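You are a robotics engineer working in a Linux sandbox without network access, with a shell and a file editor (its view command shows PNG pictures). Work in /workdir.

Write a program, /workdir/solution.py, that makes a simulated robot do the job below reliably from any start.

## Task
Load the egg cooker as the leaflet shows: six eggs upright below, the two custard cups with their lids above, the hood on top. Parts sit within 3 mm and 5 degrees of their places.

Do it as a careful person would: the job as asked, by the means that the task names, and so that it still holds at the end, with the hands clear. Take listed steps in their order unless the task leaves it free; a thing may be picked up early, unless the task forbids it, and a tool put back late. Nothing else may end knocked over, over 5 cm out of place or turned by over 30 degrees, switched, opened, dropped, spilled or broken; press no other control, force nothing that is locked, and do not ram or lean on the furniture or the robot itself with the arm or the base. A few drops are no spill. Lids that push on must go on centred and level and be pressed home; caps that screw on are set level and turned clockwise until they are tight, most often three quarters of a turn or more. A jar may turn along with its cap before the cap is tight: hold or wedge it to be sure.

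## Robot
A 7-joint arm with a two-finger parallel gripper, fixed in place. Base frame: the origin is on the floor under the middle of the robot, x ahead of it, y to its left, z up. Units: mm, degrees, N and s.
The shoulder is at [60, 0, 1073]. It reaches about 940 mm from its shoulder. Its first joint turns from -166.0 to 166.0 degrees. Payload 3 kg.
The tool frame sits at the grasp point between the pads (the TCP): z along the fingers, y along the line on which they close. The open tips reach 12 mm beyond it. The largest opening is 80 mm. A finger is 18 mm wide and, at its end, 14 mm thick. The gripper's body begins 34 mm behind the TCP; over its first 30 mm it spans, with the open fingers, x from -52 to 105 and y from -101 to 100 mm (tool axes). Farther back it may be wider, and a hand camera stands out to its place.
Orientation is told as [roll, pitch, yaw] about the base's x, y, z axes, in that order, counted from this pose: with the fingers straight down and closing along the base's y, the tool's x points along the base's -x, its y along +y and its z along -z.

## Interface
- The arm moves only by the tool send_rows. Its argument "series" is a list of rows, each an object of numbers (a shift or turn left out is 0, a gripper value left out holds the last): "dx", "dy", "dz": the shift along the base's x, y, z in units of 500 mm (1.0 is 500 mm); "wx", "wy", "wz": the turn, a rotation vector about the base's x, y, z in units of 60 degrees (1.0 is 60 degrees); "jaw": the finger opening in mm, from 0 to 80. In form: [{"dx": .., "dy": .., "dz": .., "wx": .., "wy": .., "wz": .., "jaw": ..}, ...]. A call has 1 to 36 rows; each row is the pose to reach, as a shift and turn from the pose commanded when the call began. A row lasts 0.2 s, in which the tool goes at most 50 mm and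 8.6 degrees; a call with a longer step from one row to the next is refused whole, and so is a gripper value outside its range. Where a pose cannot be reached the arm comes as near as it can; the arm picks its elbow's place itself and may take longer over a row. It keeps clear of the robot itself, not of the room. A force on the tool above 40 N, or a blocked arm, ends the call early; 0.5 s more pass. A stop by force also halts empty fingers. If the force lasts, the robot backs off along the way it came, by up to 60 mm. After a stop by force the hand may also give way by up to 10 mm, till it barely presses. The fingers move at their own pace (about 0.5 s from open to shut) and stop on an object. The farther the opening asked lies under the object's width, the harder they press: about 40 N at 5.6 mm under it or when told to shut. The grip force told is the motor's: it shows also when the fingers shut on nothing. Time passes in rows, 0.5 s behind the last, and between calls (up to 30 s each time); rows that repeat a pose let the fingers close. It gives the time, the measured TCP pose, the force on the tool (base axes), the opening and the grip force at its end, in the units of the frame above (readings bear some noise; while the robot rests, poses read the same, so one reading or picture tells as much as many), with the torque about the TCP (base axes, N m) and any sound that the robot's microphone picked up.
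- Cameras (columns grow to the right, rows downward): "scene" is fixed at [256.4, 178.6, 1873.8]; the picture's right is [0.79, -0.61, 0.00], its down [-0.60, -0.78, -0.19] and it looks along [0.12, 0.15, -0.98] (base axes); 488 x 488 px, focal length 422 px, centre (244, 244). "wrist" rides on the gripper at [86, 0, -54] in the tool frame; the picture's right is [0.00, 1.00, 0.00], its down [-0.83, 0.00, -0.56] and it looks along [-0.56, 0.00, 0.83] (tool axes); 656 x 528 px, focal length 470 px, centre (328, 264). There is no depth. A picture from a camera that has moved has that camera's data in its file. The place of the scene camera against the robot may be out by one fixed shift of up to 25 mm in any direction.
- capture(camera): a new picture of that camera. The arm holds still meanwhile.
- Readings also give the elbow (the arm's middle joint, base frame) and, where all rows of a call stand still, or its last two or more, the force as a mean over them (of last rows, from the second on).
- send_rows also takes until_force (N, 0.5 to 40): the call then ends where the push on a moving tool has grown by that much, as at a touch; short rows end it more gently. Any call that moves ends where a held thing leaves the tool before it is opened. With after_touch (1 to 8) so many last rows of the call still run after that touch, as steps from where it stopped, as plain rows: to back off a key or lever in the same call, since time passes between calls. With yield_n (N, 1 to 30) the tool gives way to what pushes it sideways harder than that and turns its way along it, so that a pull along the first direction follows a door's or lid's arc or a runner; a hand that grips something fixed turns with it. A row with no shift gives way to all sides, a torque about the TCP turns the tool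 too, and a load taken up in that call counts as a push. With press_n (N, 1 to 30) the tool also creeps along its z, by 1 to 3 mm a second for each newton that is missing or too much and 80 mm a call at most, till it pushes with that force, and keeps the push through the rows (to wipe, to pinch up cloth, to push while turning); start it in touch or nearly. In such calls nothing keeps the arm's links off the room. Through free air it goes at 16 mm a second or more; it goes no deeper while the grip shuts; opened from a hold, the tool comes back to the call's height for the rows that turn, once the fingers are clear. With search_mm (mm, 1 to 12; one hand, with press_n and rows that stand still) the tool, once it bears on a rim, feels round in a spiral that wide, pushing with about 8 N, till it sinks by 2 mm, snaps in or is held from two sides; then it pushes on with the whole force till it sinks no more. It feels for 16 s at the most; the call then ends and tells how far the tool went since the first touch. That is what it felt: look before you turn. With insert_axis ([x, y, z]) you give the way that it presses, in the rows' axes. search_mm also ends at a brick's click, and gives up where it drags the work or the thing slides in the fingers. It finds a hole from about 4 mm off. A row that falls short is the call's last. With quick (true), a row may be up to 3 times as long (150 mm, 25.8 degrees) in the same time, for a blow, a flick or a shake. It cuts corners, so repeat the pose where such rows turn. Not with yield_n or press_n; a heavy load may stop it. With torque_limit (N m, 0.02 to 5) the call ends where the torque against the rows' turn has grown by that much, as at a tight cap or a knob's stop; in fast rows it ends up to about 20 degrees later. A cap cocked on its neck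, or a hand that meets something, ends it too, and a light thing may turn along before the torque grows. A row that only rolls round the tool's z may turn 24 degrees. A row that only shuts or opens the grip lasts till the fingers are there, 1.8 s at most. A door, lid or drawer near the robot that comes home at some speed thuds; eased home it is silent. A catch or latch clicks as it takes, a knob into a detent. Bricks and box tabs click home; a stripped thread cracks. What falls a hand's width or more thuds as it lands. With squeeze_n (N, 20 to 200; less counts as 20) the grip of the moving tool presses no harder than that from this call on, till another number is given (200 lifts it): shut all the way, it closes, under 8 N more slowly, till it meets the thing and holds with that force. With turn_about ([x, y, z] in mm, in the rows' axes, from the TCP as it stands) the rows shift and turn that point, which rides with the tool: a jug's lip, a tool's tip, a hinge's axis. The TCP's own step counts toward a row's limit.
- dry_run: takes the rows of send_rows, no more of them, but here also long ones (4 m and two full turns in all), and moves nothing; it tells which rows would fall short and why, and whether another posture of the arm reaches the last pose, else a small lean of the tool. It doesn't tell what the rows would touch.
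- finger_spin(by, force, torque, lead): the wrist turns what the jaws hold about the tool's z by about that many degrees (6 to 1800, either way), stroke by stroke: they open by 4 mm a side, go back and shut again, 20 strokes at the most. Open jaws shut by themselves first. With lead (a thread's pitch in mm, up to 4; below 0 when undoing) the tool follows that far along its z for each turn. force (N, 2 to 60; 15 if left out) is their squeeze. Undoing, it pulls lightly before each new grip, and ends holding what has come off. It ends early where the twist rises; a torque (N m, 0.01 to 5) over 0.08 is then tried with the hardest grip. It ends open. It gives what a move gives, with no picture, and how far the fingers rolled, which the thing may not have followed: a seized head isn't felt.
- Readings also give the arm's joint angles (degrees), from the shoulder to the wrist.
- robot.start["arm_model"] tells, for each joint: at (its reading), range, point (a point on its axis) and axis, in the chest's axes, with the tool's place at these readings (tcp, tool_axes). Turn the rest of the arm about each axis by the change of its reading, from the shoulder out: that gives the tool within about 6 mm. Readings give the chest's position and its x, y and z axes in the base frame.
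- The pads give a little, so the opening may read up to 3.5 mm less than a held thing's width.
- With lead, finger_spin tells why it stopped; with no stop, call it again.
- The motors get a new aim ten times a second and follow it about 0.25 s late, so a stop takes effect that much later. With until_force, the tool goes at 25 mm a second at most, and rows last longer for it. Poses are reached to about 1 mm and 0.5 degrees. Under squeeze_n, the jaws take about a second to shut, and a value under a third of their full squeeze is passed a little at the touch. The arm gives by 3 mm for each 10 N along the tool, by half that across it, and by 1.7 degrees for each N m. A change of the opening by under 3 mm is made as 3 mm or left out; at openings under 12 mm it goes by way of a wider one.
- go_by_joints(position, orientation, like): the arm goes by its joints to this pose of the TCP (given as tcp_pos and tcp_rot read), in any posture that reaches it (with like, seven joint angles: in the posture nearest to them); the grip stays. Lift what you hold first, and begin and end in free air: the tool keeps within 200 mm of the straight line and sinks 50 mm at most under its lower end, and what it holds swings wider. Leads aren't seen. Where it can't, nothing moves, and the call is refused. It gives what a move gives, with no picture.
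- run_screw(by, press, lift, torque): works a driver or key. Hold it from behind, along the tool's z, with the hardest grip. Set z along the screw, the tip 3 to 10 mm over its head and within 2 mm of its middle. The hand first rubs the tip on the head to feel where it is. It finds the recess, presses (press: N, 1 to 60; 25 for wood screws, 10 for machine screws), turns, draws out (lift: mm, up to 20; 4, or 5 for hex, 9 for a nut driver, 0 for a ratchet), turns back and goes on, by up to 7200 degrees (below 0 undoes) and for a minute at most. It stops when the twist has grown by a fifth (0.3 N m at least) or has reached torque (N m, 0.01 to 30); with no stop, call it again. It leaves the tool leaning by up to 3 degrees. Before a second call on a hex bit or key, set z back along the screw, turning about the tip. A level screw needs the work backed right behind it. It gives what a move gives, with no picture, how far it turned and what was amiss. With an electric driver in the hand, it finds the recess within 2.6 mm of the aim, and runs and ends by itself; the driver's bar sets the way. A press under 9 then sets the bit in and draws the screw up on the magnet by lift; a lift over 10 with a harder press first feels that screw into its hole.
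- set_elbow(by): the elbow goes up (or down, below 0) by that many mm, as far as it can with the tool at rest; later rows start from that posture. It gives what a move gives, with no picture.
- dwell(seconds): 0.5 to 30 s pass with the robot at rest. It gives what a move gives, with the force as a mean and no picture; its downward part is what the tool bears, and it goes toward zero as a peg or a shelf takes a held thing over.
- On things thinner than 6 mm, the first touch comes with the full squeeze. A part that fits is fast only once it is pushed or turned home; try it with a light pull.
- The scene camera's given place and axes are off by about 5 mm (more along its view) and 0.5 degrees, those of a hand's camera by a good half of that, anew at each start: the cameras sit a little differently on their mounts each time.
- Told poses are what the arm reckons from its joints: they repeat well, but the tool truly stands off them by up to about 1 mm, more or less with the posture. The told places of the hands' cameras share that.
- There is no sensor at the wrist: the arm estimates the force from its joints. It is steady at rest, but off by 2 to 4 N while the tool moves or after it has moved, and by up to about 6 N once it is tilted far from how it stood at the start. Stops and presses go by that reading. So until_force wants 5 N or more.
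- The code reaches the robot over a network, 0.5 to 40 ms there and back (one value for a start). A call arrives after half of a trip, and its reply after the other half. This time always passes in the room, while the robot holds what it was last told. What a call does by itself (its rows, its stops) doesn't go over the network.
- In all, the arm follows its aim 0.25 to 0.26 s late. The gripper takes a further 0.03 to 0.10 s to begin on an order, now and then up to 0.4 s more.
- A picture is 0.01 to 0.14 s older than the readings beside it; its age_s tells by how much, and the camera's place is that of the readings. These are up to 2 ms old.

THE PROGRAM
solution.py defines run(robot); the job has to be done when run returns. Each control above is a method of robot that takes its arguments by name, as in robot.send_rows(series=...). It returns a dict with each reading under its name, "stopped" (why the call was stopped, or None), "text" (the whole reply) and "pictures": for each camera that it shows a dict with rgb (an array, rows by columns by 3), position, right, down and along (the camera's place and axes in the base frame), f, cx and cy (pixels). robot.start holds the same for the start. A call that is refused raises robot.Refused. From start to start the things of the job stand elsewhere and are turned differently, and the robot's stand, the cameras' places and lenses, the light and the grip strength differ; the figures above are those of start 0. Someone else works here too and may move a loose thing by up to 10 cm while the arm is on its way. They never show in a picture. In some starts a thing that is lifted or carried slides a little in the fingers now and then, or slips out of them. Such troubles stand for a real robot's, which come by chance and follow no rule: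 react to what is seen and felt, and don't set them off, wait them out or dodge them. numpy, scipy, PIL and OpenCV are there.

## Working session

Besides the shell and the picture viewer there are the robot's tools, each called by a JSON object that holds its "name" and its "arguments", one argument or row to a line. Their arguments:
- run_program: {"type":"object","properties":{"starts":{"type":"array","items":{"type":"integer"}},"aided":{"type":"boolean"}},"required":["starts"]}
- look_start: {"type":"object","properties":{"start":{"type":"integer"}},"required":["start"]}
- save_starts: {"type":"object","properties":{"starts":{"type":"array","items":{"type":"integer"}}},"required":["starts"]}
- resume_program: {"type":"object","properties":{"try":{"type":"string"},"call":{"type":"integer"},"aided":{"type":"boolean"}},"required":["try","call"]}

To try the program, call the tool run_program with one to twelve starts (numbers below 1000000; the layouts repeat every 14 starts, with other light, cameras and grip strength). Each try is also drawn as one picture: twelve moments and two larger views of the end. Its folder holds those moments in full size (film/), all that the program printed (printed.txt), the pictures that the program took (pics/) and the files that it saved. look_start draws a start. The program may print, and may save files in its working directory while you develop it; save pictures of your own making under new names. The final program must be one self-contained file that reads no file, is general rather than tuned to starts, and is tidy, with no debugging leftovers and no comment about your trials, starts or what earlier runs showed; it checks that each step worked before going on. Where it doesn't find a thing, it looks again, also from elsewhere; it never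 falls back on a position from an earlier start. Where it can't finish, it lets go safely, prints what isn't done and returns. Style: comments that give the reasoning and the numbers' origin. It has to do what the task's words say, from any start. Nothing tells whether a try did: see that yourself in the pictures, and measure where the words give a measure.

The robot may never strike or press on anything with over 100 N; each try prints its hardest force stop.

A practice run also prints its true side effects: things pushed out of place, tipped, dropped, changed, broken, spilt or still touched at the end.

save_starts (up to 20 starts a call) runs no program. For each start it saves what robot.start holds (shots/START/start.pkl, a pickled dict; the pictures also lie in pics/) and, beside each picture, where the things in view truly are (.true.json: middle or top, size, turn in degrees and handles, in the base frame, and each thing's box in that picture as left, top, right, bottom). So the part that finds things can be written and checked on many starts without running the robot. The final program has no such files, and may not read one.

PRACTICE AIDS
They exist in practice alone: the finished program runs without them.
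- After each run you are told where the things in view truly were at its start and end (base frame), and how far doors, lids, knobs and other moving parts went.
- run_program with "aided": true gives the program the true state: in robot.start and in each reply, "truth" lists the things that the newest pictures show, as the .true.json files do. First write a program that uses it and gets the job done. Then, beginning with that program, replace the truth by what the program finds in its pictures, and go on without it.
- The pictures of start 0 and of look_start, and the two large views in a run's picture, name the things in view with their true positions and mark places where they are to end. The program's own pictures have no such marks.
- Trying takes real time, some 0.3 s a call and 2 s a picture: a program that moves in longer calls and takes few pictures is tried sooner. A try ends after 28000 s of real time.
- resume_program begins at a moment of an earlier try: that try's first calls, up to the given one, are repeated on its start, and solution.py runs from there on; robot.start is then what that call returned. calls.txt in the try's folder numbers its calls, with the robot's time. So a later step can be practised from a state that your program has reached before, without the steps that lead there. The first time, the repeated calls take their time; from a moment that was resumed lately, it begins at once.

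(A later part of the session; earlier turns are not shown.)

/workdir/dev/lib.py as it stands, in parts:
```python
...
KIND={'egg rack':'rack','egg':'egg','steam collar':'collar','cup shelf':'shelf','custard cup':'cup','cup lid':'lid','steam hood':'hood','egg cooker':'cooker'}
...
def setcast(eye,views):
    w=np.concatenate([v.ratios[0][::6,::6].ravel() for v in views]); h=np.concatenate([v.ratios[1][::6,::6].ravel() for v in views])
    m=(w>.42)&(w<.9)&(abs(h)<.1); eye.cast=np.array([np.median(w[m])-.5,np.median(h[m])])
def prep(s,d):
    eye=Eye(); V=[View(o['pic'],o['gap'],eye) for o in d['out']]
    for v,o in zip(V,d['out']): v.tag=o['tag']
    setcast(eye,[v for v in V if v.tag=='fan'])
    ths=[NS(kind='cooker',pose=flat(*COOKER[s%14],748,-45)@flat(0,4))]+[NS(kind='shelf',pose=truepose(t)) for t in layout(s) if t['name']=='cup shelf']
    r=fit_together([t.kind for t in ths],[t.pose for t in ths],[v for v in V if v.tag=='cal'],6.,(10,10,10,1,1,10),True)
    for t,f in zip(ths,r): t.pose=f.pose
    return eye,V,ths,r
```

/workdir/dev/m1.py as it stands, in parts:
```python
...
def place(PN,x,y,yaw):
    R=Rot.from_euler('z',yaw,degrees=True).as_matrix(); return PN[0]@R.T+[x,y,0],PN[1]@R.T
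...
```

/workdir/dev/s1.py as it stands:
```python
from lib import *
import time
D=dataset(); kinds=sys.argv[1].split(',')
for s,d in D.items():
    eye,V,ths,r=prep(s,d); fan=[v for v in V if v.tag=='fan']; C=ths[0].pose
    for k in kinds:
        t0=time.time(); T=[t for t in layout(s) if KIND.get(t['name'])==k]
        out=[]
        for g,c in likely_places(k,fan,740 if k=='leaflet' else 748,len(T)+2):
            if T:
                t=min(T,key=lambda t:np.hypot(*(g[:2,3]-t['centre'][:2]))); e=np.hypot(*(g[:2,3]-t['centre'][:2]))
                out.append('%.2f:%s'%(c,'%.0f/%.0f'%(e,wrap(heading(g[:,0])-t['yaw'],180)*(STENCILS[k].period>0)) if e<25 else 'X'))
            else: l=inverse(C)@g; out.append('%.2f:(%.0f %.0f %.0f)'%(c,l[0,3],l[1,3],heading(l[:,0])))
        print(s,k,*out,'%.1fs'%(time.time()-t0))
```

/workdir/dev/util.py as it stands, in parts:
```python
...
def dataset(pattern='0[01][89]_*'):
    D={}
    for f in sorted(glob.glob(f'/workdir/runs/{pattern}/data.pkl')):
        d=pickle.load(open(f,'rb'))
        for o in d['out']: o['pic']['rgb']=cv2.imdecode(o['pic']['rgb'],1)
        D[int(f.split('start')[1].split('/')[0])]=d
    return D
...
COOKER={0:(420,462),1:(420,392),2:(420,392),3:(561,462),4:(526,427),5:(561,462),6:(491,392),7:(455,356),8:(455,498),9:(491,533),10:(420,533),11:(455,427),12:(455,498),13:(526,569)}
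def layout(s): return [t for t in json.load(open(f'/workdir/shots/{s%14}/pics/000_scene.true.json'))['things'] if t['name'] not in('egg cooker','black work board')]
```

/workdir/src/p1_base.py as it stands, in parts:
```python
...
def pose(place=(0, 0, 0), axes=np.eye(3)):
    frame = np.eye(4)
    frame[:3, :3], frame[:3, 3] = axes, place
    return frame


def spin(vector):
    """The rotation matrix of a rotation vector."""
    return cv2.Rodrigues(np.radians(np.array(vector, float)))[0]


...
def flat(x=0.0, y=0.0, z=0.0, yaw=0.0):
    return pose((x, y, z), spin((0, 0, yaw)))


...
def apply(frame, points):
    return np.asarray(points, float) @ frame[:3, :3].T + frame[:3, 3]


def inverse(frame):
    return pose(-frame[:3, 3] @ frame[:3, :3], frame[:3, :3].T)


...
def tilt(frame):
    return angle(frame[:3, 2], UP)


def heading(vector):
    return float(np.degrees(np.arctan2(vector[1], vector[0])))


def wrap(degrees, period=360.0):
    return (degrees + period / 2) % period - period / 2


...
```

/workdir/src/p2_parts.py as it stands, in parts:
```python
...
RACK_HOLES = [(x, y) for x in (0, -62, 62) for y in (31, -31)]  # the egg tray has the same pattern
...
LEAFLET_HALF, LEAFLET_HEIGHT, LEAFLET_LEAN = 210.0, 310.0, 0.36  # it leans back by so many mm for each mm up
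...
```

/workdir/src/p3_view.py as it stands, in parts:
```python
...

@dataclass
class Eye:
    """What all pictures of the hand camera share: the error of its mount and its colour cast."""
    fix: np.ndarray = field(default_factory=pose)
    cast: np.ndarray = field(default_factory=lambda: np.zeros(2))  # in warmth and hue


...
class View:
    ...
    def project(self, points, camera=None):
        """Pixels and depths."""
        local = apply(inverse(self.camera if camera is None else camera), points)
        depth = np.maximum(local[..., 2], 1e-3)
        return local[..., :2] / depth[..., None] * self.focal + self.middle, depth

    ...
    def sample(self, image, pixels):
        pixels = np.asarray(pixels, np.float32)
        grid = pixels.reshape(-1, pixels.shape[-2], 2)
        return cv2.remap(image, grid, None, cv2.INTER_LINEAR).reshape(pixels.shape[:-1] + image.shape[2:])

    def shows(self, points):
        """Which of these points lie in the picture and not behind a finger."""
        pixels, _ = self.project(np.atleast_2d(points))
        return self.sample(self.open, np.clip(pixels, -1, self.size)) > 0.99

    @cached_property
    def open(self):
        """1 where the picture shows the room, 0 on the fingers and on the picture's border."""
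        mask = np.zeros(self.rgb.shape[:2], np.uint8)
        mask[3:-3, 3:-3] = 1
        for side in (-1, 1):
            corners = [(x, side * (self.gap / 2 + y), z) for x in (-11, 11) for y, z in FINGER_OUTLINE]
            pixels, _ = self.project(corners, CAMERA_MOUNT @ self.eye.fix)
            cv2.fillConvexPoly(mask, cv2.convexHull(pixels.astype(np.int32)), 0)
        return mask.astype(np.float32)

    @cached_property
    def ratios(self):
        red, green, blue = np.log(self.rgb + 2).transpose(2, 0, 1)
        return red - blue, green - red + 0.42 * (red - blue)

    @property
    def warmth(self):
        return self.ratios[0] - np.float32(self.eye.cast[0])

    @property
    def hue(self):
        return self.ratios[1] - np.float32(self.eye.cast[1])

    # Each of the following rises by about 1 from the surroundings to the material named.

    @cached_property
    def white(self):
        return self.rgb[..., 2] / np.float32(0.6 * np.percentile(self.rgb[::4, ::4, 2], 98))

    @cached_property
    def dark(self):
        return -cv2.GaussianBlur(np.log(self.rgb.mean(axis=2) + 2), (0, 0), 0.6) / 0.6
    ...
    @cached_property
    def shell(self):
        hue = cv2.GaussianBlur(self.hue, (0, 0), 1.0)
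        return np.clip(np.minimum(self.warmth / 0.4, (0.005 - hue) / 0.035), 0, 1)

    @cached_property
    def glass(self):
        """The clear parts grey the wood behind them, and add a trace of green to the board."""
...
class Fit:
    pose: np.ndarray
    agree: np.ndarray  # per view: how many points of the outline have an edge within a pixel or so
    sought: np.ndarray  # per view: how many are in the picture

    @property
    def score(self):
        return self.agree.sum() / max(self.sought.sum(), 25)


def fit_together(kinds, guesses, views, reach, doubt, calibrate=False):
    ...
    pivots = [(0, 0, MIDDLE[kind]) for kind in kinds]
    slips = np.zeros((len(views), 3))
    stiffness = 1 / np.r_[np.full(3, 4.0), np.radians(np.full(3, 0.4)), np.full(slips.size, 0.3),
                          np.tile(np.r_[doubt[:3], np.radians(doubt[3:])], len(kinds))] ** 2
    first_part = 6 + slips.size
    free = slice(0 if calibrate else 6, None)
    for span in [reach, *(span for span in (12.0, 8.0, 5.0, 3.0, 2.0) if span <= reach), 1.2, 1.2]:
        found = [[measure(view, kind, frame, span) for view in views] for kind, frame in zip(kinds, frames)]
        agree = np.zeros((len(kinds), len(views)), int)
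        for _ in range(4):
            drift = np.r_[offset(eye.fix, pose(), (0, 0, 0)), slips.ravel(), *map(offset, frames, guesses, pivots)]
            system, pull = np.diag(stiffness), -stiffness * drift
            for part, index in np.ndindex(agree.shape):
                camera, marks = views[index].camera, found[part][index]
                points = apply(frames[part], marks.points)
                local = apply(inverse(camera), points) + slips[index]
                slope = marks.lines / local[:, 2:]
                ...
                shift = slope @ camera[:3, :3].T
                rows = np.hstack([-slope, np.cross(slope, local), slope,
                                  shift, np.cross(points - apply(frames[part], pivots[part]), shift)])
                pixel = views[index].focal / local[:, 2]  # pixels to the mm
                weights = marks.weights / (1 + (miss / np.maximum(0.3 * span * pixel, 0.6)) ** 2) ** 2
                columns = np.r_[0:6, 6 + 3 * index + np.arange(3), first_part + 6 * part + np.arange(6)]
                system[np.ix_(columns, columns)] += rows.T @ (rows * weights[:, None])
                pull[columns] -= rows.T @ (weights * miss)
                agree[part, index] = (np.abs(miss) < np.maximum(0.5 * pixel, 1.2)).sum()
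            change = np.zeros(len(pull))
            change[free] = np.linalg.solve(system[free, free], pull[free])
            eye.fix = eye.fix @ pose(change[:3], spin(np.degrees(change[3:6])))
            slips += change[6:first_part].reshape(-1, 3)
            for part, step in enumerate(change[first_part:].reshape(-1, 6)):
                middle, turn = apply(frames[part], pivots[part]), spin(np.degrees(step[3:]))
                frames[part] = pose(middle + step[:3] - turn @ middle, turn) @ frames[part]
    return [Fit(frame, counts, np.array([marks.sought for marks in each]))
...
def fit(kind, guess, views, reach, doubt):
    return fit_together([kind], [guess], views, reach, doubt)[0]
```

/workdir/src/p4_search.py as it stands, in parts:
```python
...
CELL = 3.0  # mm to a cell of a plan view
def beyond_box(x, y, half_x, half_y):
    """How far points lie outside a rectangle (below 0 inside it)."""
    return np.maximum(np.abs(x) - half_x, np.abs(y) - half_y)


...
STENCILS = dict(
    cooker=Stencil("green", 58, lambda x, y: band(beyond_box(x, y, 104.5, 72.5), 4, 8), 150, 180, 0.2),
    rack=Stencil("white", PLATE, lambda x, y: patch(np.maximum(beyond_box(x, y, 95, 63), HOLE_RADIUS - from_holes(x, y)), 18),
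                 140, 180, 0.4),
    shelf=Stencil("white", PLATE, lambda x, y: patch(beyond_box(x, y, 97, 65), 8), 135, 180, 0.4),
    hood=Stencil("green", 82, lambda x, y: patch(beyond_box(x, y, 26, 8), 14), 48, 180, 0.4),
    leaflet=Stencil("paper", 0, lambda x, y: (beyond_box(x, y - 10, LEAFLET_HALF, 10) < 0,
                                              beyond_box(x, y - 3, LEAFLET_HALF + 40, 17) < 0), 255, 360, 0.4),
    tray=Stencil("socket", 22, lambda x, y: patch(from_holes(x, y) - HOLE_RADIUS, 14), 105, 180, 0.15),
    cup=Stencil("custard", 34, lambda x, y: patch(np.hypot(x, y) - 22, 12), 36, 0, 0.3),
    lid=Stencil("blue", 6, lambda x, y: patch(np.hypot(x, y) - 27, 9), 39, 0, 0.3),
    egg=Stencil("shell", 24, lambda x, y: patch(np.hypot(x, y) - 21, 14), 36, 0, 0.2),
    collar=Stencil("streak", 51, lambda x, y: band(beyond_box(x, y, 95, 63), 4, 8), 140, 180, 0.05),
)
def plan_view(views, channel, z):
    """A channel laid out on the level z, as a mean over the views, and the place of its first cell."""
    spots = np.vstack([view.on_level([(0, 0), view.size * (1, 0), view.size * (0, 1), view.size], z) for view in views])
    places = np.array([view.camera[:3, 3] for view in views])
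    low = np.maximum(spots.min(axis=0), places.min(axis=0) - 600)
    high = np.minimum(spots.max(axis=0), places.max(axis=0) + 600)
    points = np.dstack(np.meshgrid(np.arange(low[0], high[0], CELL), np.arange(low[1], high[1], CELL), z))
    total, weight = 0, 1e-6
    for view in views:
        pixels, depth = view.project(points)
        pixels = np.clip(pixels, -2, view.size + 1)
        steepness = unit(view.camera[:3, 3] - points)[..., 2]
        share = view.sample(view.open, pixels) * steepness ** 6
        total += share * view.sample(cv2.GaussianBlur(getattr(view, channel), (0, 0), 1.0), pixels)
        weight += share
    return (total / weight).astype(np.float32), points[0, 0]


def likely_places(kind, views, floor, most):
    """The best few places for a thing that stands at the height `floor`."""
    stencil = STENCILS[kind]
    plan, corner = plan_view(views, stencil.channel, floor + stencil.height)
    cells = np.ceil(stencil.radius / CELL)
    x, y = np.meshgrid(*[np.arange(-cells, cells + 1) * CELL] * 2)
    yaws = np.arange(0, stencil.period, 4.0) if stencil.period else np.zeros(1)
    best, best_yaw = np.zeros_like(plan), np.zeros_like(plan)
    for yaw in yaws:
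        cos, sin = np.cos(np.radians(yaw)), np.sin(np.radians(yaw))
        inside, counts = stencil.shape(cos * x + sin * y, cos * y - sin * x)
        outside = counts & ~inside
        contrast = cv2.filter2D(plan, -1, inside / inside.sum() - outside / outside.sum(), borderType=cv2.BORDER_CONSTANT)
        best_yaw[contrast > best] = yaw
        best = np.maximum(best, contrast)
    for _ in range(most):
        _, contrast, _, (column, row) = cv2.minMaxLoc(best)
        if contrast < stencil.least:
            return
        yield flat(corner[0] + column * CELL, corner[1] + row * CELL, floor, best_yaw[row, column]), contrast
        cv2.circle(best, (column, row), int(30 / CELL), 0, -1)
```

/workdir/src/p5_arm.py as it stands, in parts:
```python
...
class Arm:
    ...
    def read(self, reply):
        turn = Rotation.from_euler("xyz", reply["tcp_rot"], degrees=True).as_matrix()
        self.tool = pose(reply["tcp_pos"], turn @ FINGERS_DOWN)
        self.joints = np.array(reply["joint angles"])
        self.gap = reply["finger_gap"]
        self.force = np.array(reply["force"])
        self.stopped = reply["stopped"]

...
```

View /workdir/view/a.png

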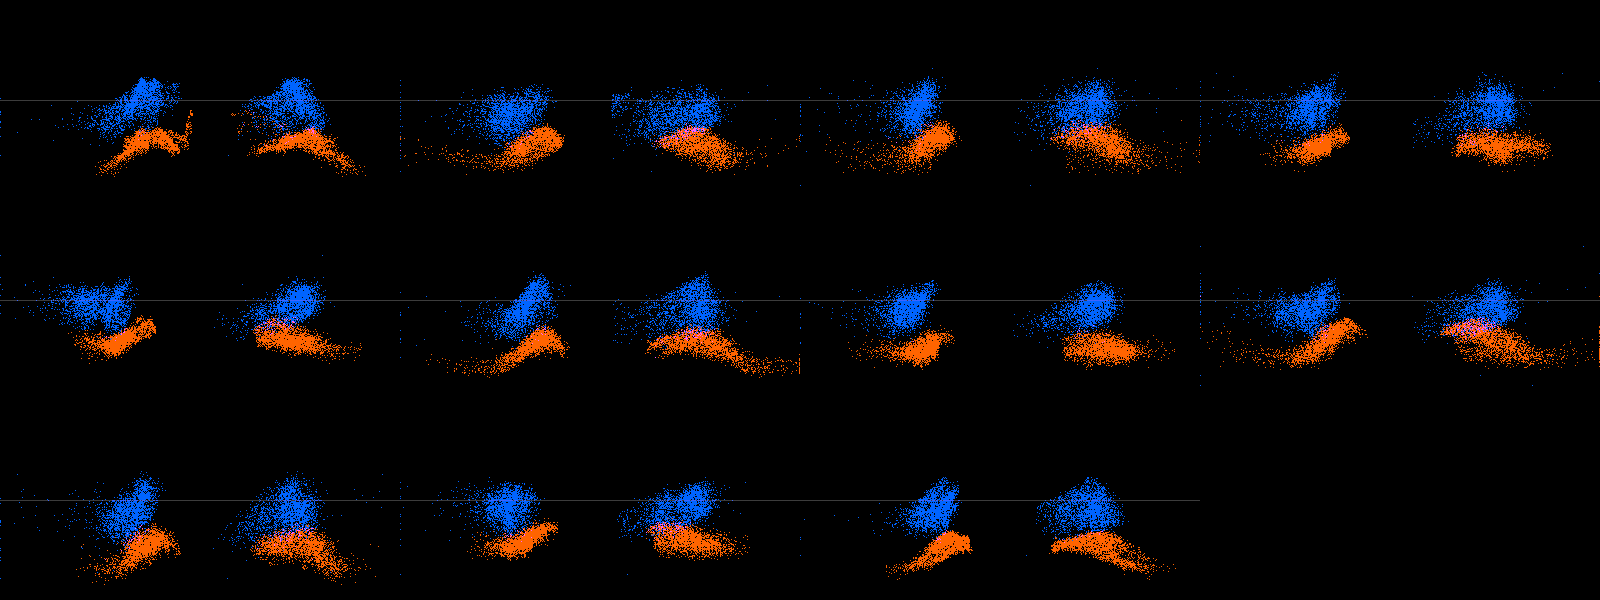

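```bash
cd /workdir; python - <<'E'
s=open('src/p3_view.py').read()
s=s.replace('''    cast: np.ndarray = field(default_factory=lambda: np.zeros(2))  # in warmth and hue
''','''    cast: np.ndarray = field(default_factory=lambda: np.zeros(3))  # in warmth, hue and light

    def balance(self, views):
        """Takes the cast from the wooden table top, by far the largest warm thing in view."""
        colours = np.vstack([np.dstack(view.logs)[::6, ::6].reshape(-1, 3) for view in views])
        warm = np.percentile(colours[:, 0], 95)
        wood = (np.abs(colours[:, 0] - warm + 0.05) < 0.13) & (np.abs(colours[:, 1]) < 0.1)
        self.cast = np.median(colours[wood], axis=0) - (0.5, 0, 0)
''')
i=s.index('    @cached_property\n    def ratios'); j=s.index('    # Each of the following')
s=s[:i]+'''    @cached_property
    def logs(self):
        red, green, blue = np.log(self.rgb + 2).transpose(2, 0, 1)
        return red - blue, green - red + 0.42 * (red - blue), np.log(self.rgb.mean(axis=2) + 2)

    @property
    def warmth(self):
        return self.logs[0] - np.float32(self.eye.cast[0])

    @property
    def hue(self):
        return self.logs[1] - np.float32(self.eye.cast[1])

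    @property
    def light(self):
        """0 on the table top, about -0.7 on the board and 0.6 on white plastic."""
        return self.logs[2] - np.float32(self.eye.cast[2])

'''+s[j:]
i=s.index('    @cached_property\n    def white'); j=s.index('    @cached_property\n    def green')
s=s[:i]+'''    @cached_property
    def white(self):
        return np.clip(np.minimum((0.45 - self.warmth) / 0.25, (self.light + 0.45) / 0.7), 0, 1)

    @cached_property
    def dark(self):
        return -cv2.GaussianBlur(self.light, (0, 0), 0.6) / 0.6

    @cached_property
    def socket(self):
        """The tray's holes, which are darker than the board, or eggs in their place."""
        return np.maximum(self.shell, np.clip((-0.8 - self.light) / 0.4, 0, 1))

'''+s[j:]
i=s.index('    def shell'); j=s.index('    @cached_property\n    def glass')
s=s[:i]+'''    def shell(self):
        """Wood in the shade has nearly the egg's hue, but it is darker and less warm."""
        redness = 0.04 * np.clip(self.light, -0.4, 0.4) + 0.08 * (self.warmth - 0.5) - self.hue
        return np.clip(np.minimum(self.warmth / 0.4, (cv2.GaussianBlur(redness, (0, 0), 1.0) - 0.005) / 0.03), 0, 1)

'''+s[j:]
open('src/p3_view.py','w').write(s)
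s=open('src/p2_parts.py').read().replace('"paper"','"white"'); open('src/p2_parts.py','w').write(s)
s=open('src/p4_search.py').read()
s=s.replace('''    leaflet=Stencil("paper", 0, lambda x, y: (beyond_box(x, y - 10, LEAFLET_HALF, 10) < 0,
                                              beyond_box(x, y - 3, LEAFLET_HALF + 40, 17) < 0), 255, 360, 0.4),''','''    leaflet=Stencil("white", 0, leaflet_corners, 255, 360, 0.3),''')
s=s.replace('''@dataclass
class Stencil:''','''def leaflet_corners(x, y):
    """The two corners of its foot; a straight edge alone could be the table's."""
    return beyond_box(x, y - 10, LEAFLET_HALF, 10) < 0, beyond_box(np.abs(x) - LEAFLET_HALF + 20, y - 4, 60, 16) < 0


@dataclass
class Stencil:''')
s=s.replace('''        contrast = cv2.filter2D(plan, -1, inside / inside.sum() - outside / outside.sum(), borderType=cv2.BORDER_CONSTANT)
''','''        contrast = mean_under(low, counts & inside) - mean_under(high, counts & ~inside)
''').replace("        outside = counts & ~inside\n","")
s=s.replace('''    cells = np.ceil(stencil.radius / CELL)
''','''    low, high = np.nan_to_num(plan, nan=0.25), np.nan_to_num(plan, nan=0.6)  # what is unseen speaks against a place
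    cells = np.ceil(stencil.radius / CELL)
''').replace("best, best_yaw = np.zeros_like(plan), np.zeros_like(plan)","best, best_yaw = np.zeros_like(low), np.zeros_like(low)")
s=s.replace("    return (total / weight).astype(np.float32), points[0, 0]","    return np.where(weight > 0.01, total / weight, np.nan).astype(np.float32), points[0, 0]")
s=s.replace('''def likely_places''','''def mean_under(plan, mask):
    return cv2.filter2D(plan, -1, mask / mask.sum(), borderType=cv2.BORDER_REPLICATE)


def likely_places''')
open('src/p4_search.py','w').write(s)
s=open('dev/lib.py').read()
s=s.replace("setcast(eye,[v for v in V if v.tag=='fan'])","eye.balance([v for v in V if v.tag=='fan'])")
open('dev/lib.py','w').write(s)
E
cd dev; python - <<'E'
from lib import *
D=dataset()
for s,d in D.items():
    eye,V,ths,r=prep(s,d); C=ths[0].pose; fan=[v for v in V if v.tag=='fan']
    def at(ch,p):
        return np.median([v.sample(getattr(v,ch),v.project(apply(C,[p]))[0])[0] for v in fan if v.shows(apply(C,[p]))[0]] or [0])
    print(s,eye.cast,'scores %.2f %.2f'%(r[0].score,r[1].score),'light board %.2f %.2f shelf %.2f leaflet %.2f tray %.2f'%tuple(at('light',p) for p in((-200,-30,0),(200,-215,0),(0,-115,4),(-150,200,10),(290,-150,17))),'holes',np.array([at('light',(320+x,-150+y,17)) for x,y in RACK_HOLES]))
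E
python s1.py shelf,leaflet,egg | sort -k2,2 -s
```

```text
1 [0.11 0.02 4.99] scores 0.96 0.98 light board 0.23 -0.06 shelf 0.45 leaflet 0.10 tray -0.60 holes [-0.95 -0.99 -0.94 -0.11 -0.98  0.03]
12 [0.13 0.01 4.81] scores 0.98 0.99 light board -0.66 -0.63 shelf 0.49 leaflet 0.33 tray -0.66 holes [-0.07 -0.95 -0.98 -0.04 -0.09 -0.99]
2 [0.17 0.01 4.8 ] scores 0.96 0.99 light board -0.58 -0.02 shelf 0.50 leaflet 0.40 tray -0.71 holes [-1.06  0.01 -1.08 -0.13 -1.04 -1.14]
4 [ 0.16 -0.01  4.76] scores 0.97 0.99 light board -0.58 0.05 shelf 0.51 leaflet 0.39 tray -0.70 holes [-0.99  0.05  0.06 -0.96 -0.01 -1.01]
7 [0.25 0.03 4.77] scores 0.96 0.98 light board -0.47 -0.69 shelf 0.45 leaflet 0.41 tray -0.64 holes [-0.02  0.01 -1.02 -0.98 -0.01  0.02]
17 [ 0.2  -0.    4.93] scores 0.96 0.99 light board -0.57 -0.62 shelf 0.51 leaflet 0.49 tray -0.71 holes [-0.89  0.1   0.11 -0.93 -0.87  0.04]
19 [0.13 0.02 4.91] scores 0.97 0.98 light board -0.78 -0.54 shelf 0.46 leaflet 0.26 tray -0.77 holes [-0.07  0.09  0.1   0.   -0.91  0.09]
20 [0.14 0.02 4.78] scores 0.97 0.99 light board -0.58 0.08 shelf 0.49 leaflet 0.09 tray -0.73 holes [ 0.01  0.1  -1.02 -0.   -1.03  0.12]
22 [0.26 0.01 4.73] scores 0.92 0.99 light board -0.57 -0.59 shelf 0.47 leaflet -0.23 tray -0.65 holes [-0.91  0.05 -1.   -0.01 -0.94  0.08]
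23 [0.08 0.01 4.95] scores 0.97 0.98 light board -0.64 -0.20 shelf 0.43 leaflet 0.44 tray -0.69 holes [-0.96 -0.92  0.02  0.   -0.99  0.03]
24 [ 0.23 -0.02  4.74] scores 0.97 0.98 light board -0.65 -0.60 shelf 0.44 leaflet -0.09 tray -0.57 holes [-0.04 -0.95 -0.98 -0.93  0.06 -0.96]
25 [ 0.17 -0.01  4.94] scores 0.98 0.99 light board -0.59 -0.57 shelf 0.49 leaflet 0.08 tray -0.68 holes [-0.96  0.09  0.08  0.03 -0.96  0.13]
27 [ 0.25 -0.    4.85] scores 0.97 0.99 light board 0.00 -0.77 shelf 0.49 leaflet 0.00 tray -0.61 holes [-0.01 -0.91 -0.88 -0.88 -0.92 -0.98]
1 egg 0.82:1/-0 0.82:2/0 0.82:2/-0 0.79:5/0 0.77:3/0 0.66:6/-0 0.37:X 0.32:X 0.1s
12 egg 0.84:4/0 0.83:3/0 0.81:2/0 0.80:4/0 0.52:4/-0 0.49:8/-0 0.1s
2 egg 0.80:5/0 0.78:4/0 0.75:2/0 0.75:2/-0 0.60:6/-0 0.57:5/-0 0.41:X 0.38:X 0.1s
4 egg 0.82:3/0 0.80:1/0 0.80:2/0 0.80:1/-0 0.75:3/0 0.59:6/0 0.1s
7 egg 0.85:2/0 0.83:2/0 0.83:1/0 0.82:3/0 0.78:4/0 0.54:3/-0 0.1s
17 egg 0.80:4/0 0.80:2/0 0.77:1/-0 0.76:3/0 0.60:10/-0 0.58:9/-0 0.30:X 0.25:X 0.3s
19 egg 0.83:4/0 0.83:4/0 0.82:2/0 0.82:3/-0 0.80:5/0 0.78:2/0 0.31:X 0.31:X 0.3s
20 egg 0.84:0/0 0.84:2/0 0.84:3/0 0.82:2/0 0.77:2/0 0.67:5/-0 0.37:X 0.35:X 0.3s
22 egg 0.85:3/-0 0.83:3/0 0.83:4/0 0.82:1/0 0.62:3/-0 0.46:6/-0 0.3s
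23 egg 0.83:3/-0 0.82:3/0 0.82:2/0 0.81:3/0 0.80:4/0 0.54:11/-0 0.3s
24 egg 0.83:1/0 0.82:2/0 0.80:3/0 0.79:1/0 0.78:2/-0 0.59:1/-0 0.2s
25 egg 0.86:3/0 0.85:3/0 0.85:4/0 0.84:3/0 0.83:2/0 0.60:5/-0 0.2s
27 egg 0.83:3/-0 0.82:3/0 0.78:2/0 0.77:4/0 0.77:2/-0 0.1s
1 leaflet 0.71:(-110 -87 177) 0.71:(-18 152 1) 1.7s
12 leaflet 0.82:(35 165 5) 0.70:(-111 -84 177) 1.5s
2 leaflet 0.84:(36 143 1) 0.72:(-113 -86 177) 1.7s
4 leaflet 0.79:(4 160 9) 0.71:(-115 -86 177) 1.9s
7 leaflet 0.76:(19 164 -7) 0.71:(-112 -86 177) 1.7s
17 leaflet 0.77:(25 164 1) 0.59:(42 190 9) 1.9s
19 leaflet 0.72:(0 134 1) 0.71:(-108 -85 177) 1.7s
20 leaflet 0.84:(-18 163 1) 0.72:(-112 -87 177) 2.0s
22 leaflet 0.82:(-22 153 5) 0.69:(-108 -84 177) 2.0s
23 leaflet 0.86:(19 180 1) 0.69:(-234 -94 -179) 1.9s
24 leaflet 0.81:(-6 162 5) 0.72:(-112 -84 177) 2.1s
25 leaflet 0.73:(-47 167 -7) 0.71:(-113 -86 177) 1.9s
27 leaflet 0.49:(-14 -350 57) 0.47:(121 -252 -3) 1.6s
1 shelf 0.68:X 0.56:3/1 0.47:X 1.4s
12 shelf 0.78:2/1 0.68:X 0.52:X 1.3s
2 shelf 0.71:X 0.49:6/1 0.48:X 1.1s
4 shelf 0.78:2/1 0.69:X 0.49:X 1.1s
7 shelf 0.70:X 0.54:4/1 0.47:X 1.0s
17 shelf 0.81:1/1 0.69:X 0.53:X 1.3s
19 shelf 0.80:1/1 0.68:X 0.49:X 1.3s
20 shelf 0.77:2/1 0.70:X 0.50:X 1.2s
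22 shelf 0.77:4/1 0.69:X 0.50:X 1.3s
23 shelf 0.82:1/1 0.64:X 0.52:X 1.1s
24 shelf 0.80:2/1 0.70:X 0.50:X 1.2s
25 shelf 0.78:3/1 0.68:X 0.49:X 1.3s
27 shelf 0.53:4/0 0.45:X 1.1s
```

```bash
cd /workdir; python - <<'E'
s=open('src/p3_view.py').read()
s=s.replace("np.clip((-0.8 - self.light) / 0.4, 0, 1)","np.clip((-0.72 - self.light) / 0.22, 0, 1)").replace("(0, 0), 0.6) / 0.6\n","(0, 0), 0.6) / 0.35\n")
open('src/p3_view.py','w').write(s)
s=open('src/p4_search.py').read()
s=s.replace("        yield flat(corner[0] + column * CELL, corner[1] + row * CELL, floor, best_yaw[row, column]), contrast\n","        yield flat(corner[0] + column * CELL, corner[1] + row * CELL, floor, best_yaw[row, column])\n")
s=s.replace('105, 180, 0.15)','105, 180, 0.35)').replace("36, 0, 0.2),","36, 0, 0.25),").replace("39, 0, 0.3),","39, 0, 0.2),").replace("140, 180, 0.05)","140, 180, 0.1)")
s+='''def middle(kind, frame):
    return apply(frame, (0, 0, MIDDLE[kind]))


def egg_at(waist, toward, tipped):
    """An egg whose narrow end is tipped from upright toward a heading."""
    return pose(waist, spin((0, 0, toward)) @ spin((0, tipped, 0))) @ flat(z=-EGG_WAIST)


# How far each thing may lean where it stands: the board's edge is a step of 8 mm.
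LEANS = dict(cooker=0.3, tray=0.1, leaflet=0.1, rack=2, shelf=2, collar=3, hood=3, cup=5, lid=15, egg=30)


def locate(kind, guess, views, reach):
    """The best fit near a guess, from the views that show that place."""
    views = [view for view in views if view.shows(middle(kind, guess))[0]]
    if not views:
        return Fit(guess, np.zeros(1), np.zeros(1))
    guesses = [guess]
    if kind == "egg":
        waist = middle(kind, guess)
        guesses += [egg_at(waist, 0, 0)] + [egg_at(waist, toward, 90) for toward in (0, 60, 120)]
    doubt = (reach, reach, reach / 2, LEANS[kind], LEANS[kind], 30 if kind == "egg" else 5)
    best = max((fit(kind, each, views, reach, doubt) for each in guesses), key=lambda result: result.score)
    if kind == "egg":  # its two ends differ little, so the other way round is tried as well
        turned = best.pose @ pose((0, 0, EGG_LENGTH), spin((180, 0, 0)))
        best = max(best, fit(kind, turned, views, 3.0, doubt), key=lambda result: result.score)
    return best


'''
open('src/p4_search.py','w').write(s)
E
cd dev; cat > s2.py <<'E'
from lib import *
import time
D=dataset(); kinds=sys.argv[1].split(',')
for s,d in D.items():
    if s==27: continue
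    eye,V,ths,r=prep(s,d); fan=[v for v in V if v.tag=='fan']; C=ths[0].pose; off=C[:3,3]-(flat(*COOKER[s%14],748,-45)@flat(0,4))[:3,3]
    for k in kinds:
        t0=time.time(); T=[t for t in layout(s) if KIND.get(t['name'])==k]
        out=[]
        for g in likely_places(k,fan,740 if k=='leaflet' else 748,len(T)+3):
            f=locate(k,g,fan,10.); c=f.score
            if T:
                p=apply(f.pose,(0,0,T[0]['size'][2]/2))-off
                t=min(T,key=lambda t:np.linalg.norm(p-t['centre'])); e=np.linalg.norm(p-t['centre'])
                out.append('%.2f:%s'%(c,'%.0f/%.0f/%.0f'%(e,wrap(heading(f.pose[:,0])-t['yaw'],180)*(STENCILS[k].period>0),tilt(f.pose)-t['tilt']) if e<25 else 'X'))
            else: l=inverse(C)@f.pose; out.append('%.2f:(%.0f %.0f %.0f %.0f)'%(c,l[0,3],l[1,3],l[2,3],heading(l[:,0])))
        print(s,k,*out,'%.1fs'%(time.time()-t0))
E
python s2.py rack,shelf,hood,leaflet,tray,cup,lid,egg,collar | sort -k2,2 -s
```

```text
1 collar 0.64:1/-0/0 0.29:X 0.44:X 0.37:X 1.6s
12 collar 0.85:3/0/0 0.37:X 0.50:X 0.35:X 1.4s
2 collar 0.80:3/1/0 0.40:X 0.48:X 0.51:X 1.6s
4 collar 0.87:1/-0/-0 0.48:X 0.36:X 0.62:25/-0/0 1.6s
7 collar 0.71:1/0/0 0.39:X 0.45:X 0.43:X 1.7s
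17 collar 0.82:1/-1/0 0.51:X 0.35:X 0.52:X 1.8s
19 collar 0.64:1/0/1 0.37:X 0.34:X 0.45:X 1.4s
20 collar 0.54:2/1/1 0.36:X 0.39:X 0.11:X 1.7s
22 collar 0.68:1/0/1 0.46:X 0.41:X 0.43:X 1.7s
23 collar 0.83:2/-0/0 0.43:X 0.45:X 0.43:X 1.5s
24 collar 0.76:1/-0/1 0.50:X 0.51:X 0.51:X 1.7s
25 collar 0.72:1/0/1 0.42:X 0.46:X 0.35:X 1.8s
1 cup 0.78:2/0/5 0.81:1/0/1 0.2s
12 cup 0.88:1/-0/1 0.91:1/0/1 0.2s
2 cup 0.66:4/0/7 0.52:4/0/3 0.2s
4 cup 0.90:1/0/2 0.85:1/0/1 0.2s
7 cup 0.79:2/0/3 0.87:0/-0/1 0.2s
17 cup 0.91:1/0/3 0.88:1/0/2 0.3s
19 cup 0.74:1/0/1 0.90:1/-0/1 0.3s
20 cup 0.77:1/0/4 0.68:1/0/3 0.3s
22 cup 0.82:1/0/1 0.68:1/0/3 0.3s
23 cup 0.87:1/0/1 0.91:2/0/2 0.3s
24 cup 0.85:2/0/1 0.84:2/-0/1 0.3s
25 cup 0.96:1/-0/3 0.83:1/0/1 0.2s
1 egg 1.00:0/-0/3 1.00:1/0/2 1.00:1/-0/2 1.00:1/0/1 1.00:1/0/2 0.70:8/-0/-60 0.49:X 0.48:X 1.0s
12 egg 1.00:1/-0/3 1.00:1/0/2 1.00:1/0/0 1.00:1/0/1 0.91:1/-0/3 0.65:2/-0/24 1.1s
2 egg 1.00:4/0/0 1.00:5/0/179 0.94:3/0/36 1.00:5/-0/176 0.70:4/0/23 0.63:4/-0/-35 0.39:X 0.46:X 1.2s
4 egg 1.00:1/0/1 0.92:1/-0/2 1.00:1/0/4 0.96:1/-0/2 0.99:0/0/3 0.67:3/0/30 1.2s
7 egg 1.00:1/0/2 1.00:1/0/3 1.00:1/0/1 1.00:1/0/3 0.98:1/0/1 0.87:1/0/23 0.9s
17 egg 1.00:2/0/1 1.00:4/0/177 0.92:4/-0/179 0.97:2/0/2 0.69:3/-0/18 0.43:13/0/-24 0.66:X 1.3s
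19 egg 0.99:1/0/2 1.00:3/0/173 1.00:1/0/1 0.99:1/-0/1 1.00:1/0/4 1.00:3/-0/177 0.40:X 0.47:X 1.8s
20 egg 1.00:1/0/2 1.00:1/0/2 1.00:1/0/4 0.99:3/-0/177 0.92:3/0/179 0.67:2/0/-7 0.38:X 0.00:X 0.40:X 1.7s
22 egg 0.89:1/0/5 0.85:2/0/4 0.92:5/-0/168 0.82:4/0/166 0.59:2/-0/-16 0.73:2/0/22 1.9s
23 egg 1.00:3/-0/178 1.00:4/-0/178 1.00:4/-0/179 0.97:1/0/1 1.00:1/0/2 0.66:1/0/10 1.8s
24 egg 1.00:1/0/2 1.00:1/0/2 0.99:2/-0/177 1.00:1/0/1 0.98:3/-0/180 0.74:3/0/30 1.6s
25 egg 1.00:2/0/2 0.99:5/0/175 0.98:1/0/1 1.00:2/0/0 1.00:5/0/177 0.72:3/0/5 1.6s
1 hood 0.78:2/-0/-0 1.0s
12 hood 0.83:1/0/1 0.15:X 0.18:X 0.20:X 1.1s
2 hood 0.79:3/1/1 0.16:X 0.19:X 0.23:X 1.2s
4 hood 0.82:4/-1/-0 0.19:X 0.19:X 0.18:X 0.9s
7 hood 0.78:1/-0/0 0.18:X 0.14:X 0.19:X 1.1s
17 hood 0.82:2/-0/0 0.11:X 0.20:X 0.12:X 1.3s
19 hood 0.73:3/1/1 0.15:X 0.15:X 0.14:X 1.3s
20 hood 0.75:1/-0/0 0.13:X 0.12:X 0.13:X 1.3s
22 hood 0.69:1/1/0 0.16:X 0.15:X 0.12:X 1.4s
23 hood 0.87:1/-0/-1 0.19:X 0.21:X 0.17:X 1.3s
24 hood 0.86:0/0/1 0.16:X 0.17:X 0.16:X 1.3s
25 hood 0.96:1/0/0 0.12:X 0.16:X 0.10:X 1.1s
1 leaflet 0.18:(-113 -89 -7 177) 0.84:(-18 152 -9 3) 0.25:(-202 -87 -6 177) 1.8s
12 leaflet 0.96:(34 165 -7 6) 0.28:(-115 -87 -7 178) 0.24:(-185 -86 -6 177) 1.8s
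2 leaflet 0.66:(33 145 -13 1) 0.19:(-116 -89 -7 178) 0.17:(-199 -88 -8 178) 1.9s
4 leaflet 0.93:(3 161 -9 8) 0.25:(-121 -87 -7 178) 0.25:(-194 -86 -7 178) 1.8s
7 leaflet 0.83:(19 166 -10 -6) 0.20:(-112 -90 -7 177) 0.20:(-192 -87 -4 177) 1.6s
17 leaflet 0.84:(23 164 -7 -0) 0.30:(33 177 -8 5) 0.20:(-3 185 -7 -9) 2.2s
19 leaflet 0.89:(0 131 -7 0) 0.29:(-113 -86 -9 178) 0.17:(-197 -86 -7 178) 2.2s
20 leaflet 0.86:(-16 163 -7 2) 0.18:(-113 -88 -7 178) 0.21:(-194 -87 -4 178) 2.1s
22 leaflet 0.69:(-24 153 -10 5) 0.23:(-114 -86 -4 177) 0.18:(-196 -84 -7 177) 2.3s
23 leaflet 0.99:(17 181 -9 1) 0.27:(-223 -95 2 -180) 0.20:(30 215 -7 13) 1.9s
24 leaflet 0.89:(-7 162 -7 4) 0.32:(-112 -86 -4 177) 0.25:(-193 -86 -5 178) 1.8s
25 leaflet 0.93:(-46 167 -6 -5) 0.20:(-117 -87 -6 178) 0.20:(-196 -87 -5 177) 2.0s
1 lid 0.83:2/0/4 0.88:1/-0/1 0.2s
12 lid 0.95:1/-0/1 0.93:1/0/0 0.40:X 0.19:X 0.39:X 0.2s
2 lid 0.74:2/0/1 0.62:3/0/5 0.2s
4 lid 0.86:1/0/2 0.96:0/0/0 0.36:X 0.2s
7 lid 1.00:1/-0/3 0.87:1/-0/0 0.2s
17 lid 0.99:1/0/1 0.95:1/-0/1 0.42:X 0.44:X 0.18:X 0.3s
19 lid 0.95:0/0/0 0.94:1/-0/1 0.27:X 0.40:X 0.15:X 0.4s
20 lid 0.79:1/0/1 0.84:1/0/1 0.3s
22 lid 0.78:2/-0/2 0.62:2/-0/8 0.18:X 0.4s
23 lid 0.97:1/-0/1 0.95:1/0/1 0.22:X 0.22:X 0.00:X 0.4s
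24 lid 0.80:1/0/3 0.84:1/0/1 0.12:X 0.22:X 0.24:X 0.4s
25 lid 1.00:1/-0/1 0.98:1/0/1 0.17:X 0.17:X 0.3s
1 rack 0.98:1/0/0 0.48:X 0.47:X 0.44:X 1.8s
12 rack 0.99:1/-0/0 0.45:X 0.47:X 0.31:X 1.6s
2 rack 0.95:2/0/1 0.44:X 0.48:X 0.39:X 1.3s
4 rack 0.99:1/-0/0 0.52:X 0.48:X 0.29:X 1.7s
7 rack 0.99:0/0/0 0.53:X 0.43:X 0.45:X 1.7s
17 rack 0.98:1/0/0 0.32:X 0.49:X 0.46:X 2.0s
19 rack 0.99:1/-0/0 0.35:X 0.49:X 0.50:X 2.0s
20 rack 0.99:0/0/0 0.47:X 0.50:X 0.28:X 1.8s
22 rack 0.98:1/0/0 0.46:X 0.32:X 0.40:X 1.6s
23 rack 0.98:0/-0/0 0.36:X 0.54:X 0.47:X 1.4s
24 rack 0.99:0/0/0 0.57:X 0.32:X 0.45:X 1.9s
25 rack 0.99:1/0/0 0.49:X 0.47:X 0.31:X 1.6s
1 shelf 0.41:X 0.98:1/0/0 0.24:X 0.27:X 1.6s
12 shelf 1.00:1/-0/0 0.37:X 0.39:21/-0/0 0.38:22/-0/0 1.5s
2 shelf 0.41:X 0.99:3/0/0 0.26:X 0.18:X 1.3s
4 shelf 0.99:1/0/0 0.36:X 0.24:X 0.39:21/0/0 1.4s
7 shelf 0.36:X 0.99:0/0/0 0.14:X 0.24:X 1.5s
17 shelf 0.99:1/-0/0 0.43:X 0.36:22/-0/1 0.37:21/-0/0 1.8s
19 shelf 1.00:0/-0/0 0.40:X 0.38:22/-0/1 0.26:X 1.8s
20 shelf 0.99:1/0/0 0.36:X 0.39:21/0/0 0.39:21/0/0 1.7s
22 shelf 0.95:1/0/0 0.37:X 0.27:22/0/1 0.25:X 1.7s
23 shelf 0.99:0/0/0 0.42:X 0.38:22/-0/0 0.37:21/0/0 1.6s
24 shelf 0.99:1/0/0 0.45:X 0.38:22/0/0 0.36:21/0/0 1.5s
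25 shelf 1.00:1/-0/0 0.39:X 0.38:22/0/1 0.27:X 1.7s
1 tray 0.70:(320 -150 -2 180) 0.53:(289 -181 -2 90) 0.53:(351 -181 -2 90) 1.0s
12 tray 0.49:(320 -149 -1 -180) 0.33:(289 -180 -1 90) 0.34:(258 -149 -1 -180) 1.1s
2 tray 0.65:(319 -147 -0 -180) 0.53:(350 -178 -0 90) 0.50:(350 -116 -0 90) 1.1s
4 tray 0.50:(320 -151 -2 180) 0.33:(258 -151 -2 -180) 0.33:(351 -182 -2 90) 1.1s
7 tray 0.33:(320 -150 -2 -180) 0.36:(289 -181 -2 90) 0.8s
17 tray 0.48:(321 -149 -1 180) 0.35:(290 -180 -1 90) 0.34:(290 -118 -1 90) 1.2s
19 tray 0.21:(323 -153 -2 -177) 1.2s
20 tray 0.38:(320 -150 -1 180) 1.1s
22 tray 0.45:(321 -152 -2 180) 0.32:(289 -184 -2 90) 0.32:(352 -184 -2 90) 1.4s
23 tray 0.51:(319 -150 -0 180) 0.54:(350 -181 -0 90) 0.52:(350 -119 -0 90) 1.3s
24 tray 0.61:(320 -150 -1 180) 0.50:(289 -181 -1 90) 0.44:(289 -119 -1 90) 1.2s
25 tray 0.33:(321 -150 -2 180) 0.36:(352 -181 -2 90) 0.38:(352 -119 -2 90) 1.1s
```

```bash
cd /workdir; python - <<'E'
s=open('src/p3_view.py').read()
s=s.replace("agree[part, index] = (np.abs(miss) < np.maximum(0.5 * pixel, 1.2)).sum()","agree[part, index] = marks.weights @ np.exp(-0.5 * (miss / np.maximum(0.35 * pixel, 0.7)) ** 2)")
s=s.replace("agree = np.zeros((len(kinds), len(views)), int)","agree = np.zeros((len(kinds), len(views)))")
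s=s.replace("per view: how many points of the outline have an edge within a pixel or so","per view: how many points of the outline have a clear edge within a pixel or so")
open('src/p3_view.py','w').write(s)
E
cd dev; python s2.py rack,hood,leaflet,lid,egg,collar | sort -k2,2 -s | cut -c1-130 | awk 'NR%2==0 || /egg|collar/'
```

```text
1 collar 0.47:1/-0/0 0.23:X 0.28:X 0.29:X 1.5s
12 collar 0.64:3/0/0 0.28:X 0.33:X 0.25:X 1.6s
2 collar 0.61:3/1/0 0.26:X 0.33:X 0.37:X 1.6s
4 collar 0.67:1/-0/-0 0.34:X 0.25:X 0.47:25/-0/0 1.5s
7 collar 0.51:1/0/0 0.31:X 0.31:X 0.31:X 1.7s
17 collar 0.60:1/-1/0 0.37:X 0.27:X 0.35:X 1.4s
19 collar 0.46:1/0/1 0.26:X 0.28:X 0.34:X 1.8s
20 collar 0.38:2/1/1 0.23:X 0.26:X 0.08:X 1.8s
22 collar 0.50:1/0/1 0.34:X 0.29:X 0.33:X 1.4s
23 collar 0.62:2/-0/0 0.32:X 0.32:X 0.30:X 1.8s
24 collar 0.55:1/-0/1 0.36:X 0.34:X 0.32:X 1.8s
25 collar 0.51:1/0/1 0.31:X 0.34:X 0.25:X 1.5s
1 egg 0.99:4/-0/179 1.00:5/-0/177 0.98:1/0/2 0.99:1/0/1 0.99:5/0/179 0.55:8/-0/-60 0.44:X 0.36:X 0.9s
12 egg 0.98:1/-0/3 0.97:2/0/178 0.99:1/0/0 0.97:1/-0/1 0.73:1/-0/3 0.53:2/-0/24 1.1s
2 egg 0.97:4/0/0 0.94:6/-0/179 0.92:3/0/36 0.92:3/-0/4 0.59:4/0/23 0.51:4/-0/-35 0.34:X 0.36:X 1.0s
4 egg 0.99:5/0/179 0.86:1/-0/2 0.98:1/-0/4 0.91:1/-0/2 0.94:4/-0/177 0.56:3/0/30 1.1s
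7 egg 0.99:4/-0/178 0.98:1/0/3 0.99:4/0/176 0.99:1/-0/4 0.95:1/0/1 0.68:1/0/23 1.1s
17 egg 0.99:2/-0/1 0.98:1/0/2 0.83:1/-0/1 0.93:2/0/2 0.52:3/-0/18 0.36:13/0/-24 0.58:X 1.5s
19 egg 0.97:1/0/2 0.97:1/-0/3 0.98:1/0/1 0.97:1/-0/1 0.97:1/0/4 0.96:3/-0/177 0.32:X 0.33:X 2.0s
20 egg 0.99:1/0/2 0.97:3/-0/178 0.98:2/-0/4 0.96:1/0/1 0.85:3/0/179 0.58:2/0/-7 0.31:X 0.00:X 0.31:X 1.7s
22 egg 0.81:1/-0/3 0.74:2/0/4 0.79:2/0/6 0.75:4/0/179 0.48:2/-0/-16 0.49:4/-0/-48 1.7s
23 egg 0.98:1/-0/1 0.99:1/0/1 0.98:0/0/1 0.93:3/0/179 0.98:4/-0/179 0.51:2/-0/2 1.9s
24 egg 0.97:1/0/2 0.96:1/0/2 0.97:1/0/2 0.96:1/0/1 0.94:1/-0/0 0.58:1/-0/18 2.0s
25 egg 0.99:6/-0/178 0.96:5/0/175 0.96:1/0/1 0.98:2/0/0 0.97:1/0/2 0.52:1/0/-22 1.3s
12 hood 0.73:1/0/1 0.11:X 0.14:X 0.13:X 1.1s
4 hood 0.73:4/-1/-0 0.14:X 0.17:X 0.13:X 1.1s
17 hood 0.71:2/-0/0 0.07:X 0.13:X 0.07:X 1.3s
20 hood 0.64:1/-0/0 0.11:X 0.10:X 0.10:X 1.0s
23 hood 0.68:1/-0/-1 0.12:X 0.15:X 0.12:X 1.3s
25 hood 0.80:1/0/0 0.09:X 0.12:X 0.07:X 1.3s
12 leaflet 0.92:(34 165 -7 6) 0.19:(-115 -87 -7 178) 0.17:(-185 -86 -6 177) 1.8s
4 leaflet 0.86:(3 161 -9 8) 0.18:(-121 -87 -7 178) 0.19:(-194 -86 -7 178) 1.9s
17 leaflet 0.78:(23 164 -7 -0) 0.23:(33 177 -8 5) 0.15:(-3 185 -7 -9) 2.1s
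20 leaflet 0.81:(-16 163 -7 2) 0.14:(-113 -88 -7 178) 0.16:(-194 -87 -4 178) 1.7s
23 leaflet 0.93:(17 181 -9 1) 0.23:(-223 -95 2 -180) 0.13:(30 215 -7 13) 2.0s
25 leaflet 0.89:(-46 167 -6 -5) 0.14:(-117 -87 -6 178) 0.14:(-196 -87 -5 177) 1.6s
12 lid 0.90:1/-0/1 0.88:1/0/0 0.38:X 0.18:X 0.37:X 0.2s
4 lid 0.78:1/0/2 0.90:0/0/0 0.33:X 0.2s
17 lid 0.92:1/0/1 0.88:1/-0/1 0.39:X 0.42:X 0.17:X 0.4s
20 lid 0.74:1/0/1 0.78:1/0/1 0.3s
23 lid 0.94:1/-0/1 0.91:1/0/1 0.21:X 0.20:X 0.00:X 0.4s
25 lid 0.96:1/-0/1 0.93:1/0/1 0.15:X 0.14:X 0.3s
12 rack 0.93:1/-0/0 0.41:X 0.44:X 0.25:X 1.6s
4 rack 0.91:1/-0/0 0.47:X 0.43:X 0.24:X 1.6s
17 rack 0.90:1/0/0 0.27:X 0.45:X 0.42:X 1.9s
20 rack 0.86:0/0/0 0.41:X 0.42:X 0.23:X 1.8s
23 rack 0.94:0/-0/0 0.31:X 0.52:X 0.38:X 1.9s
25 rack 0.93:1/0/0 0.47:X 0.45:X 0.27:X 1.8s
```

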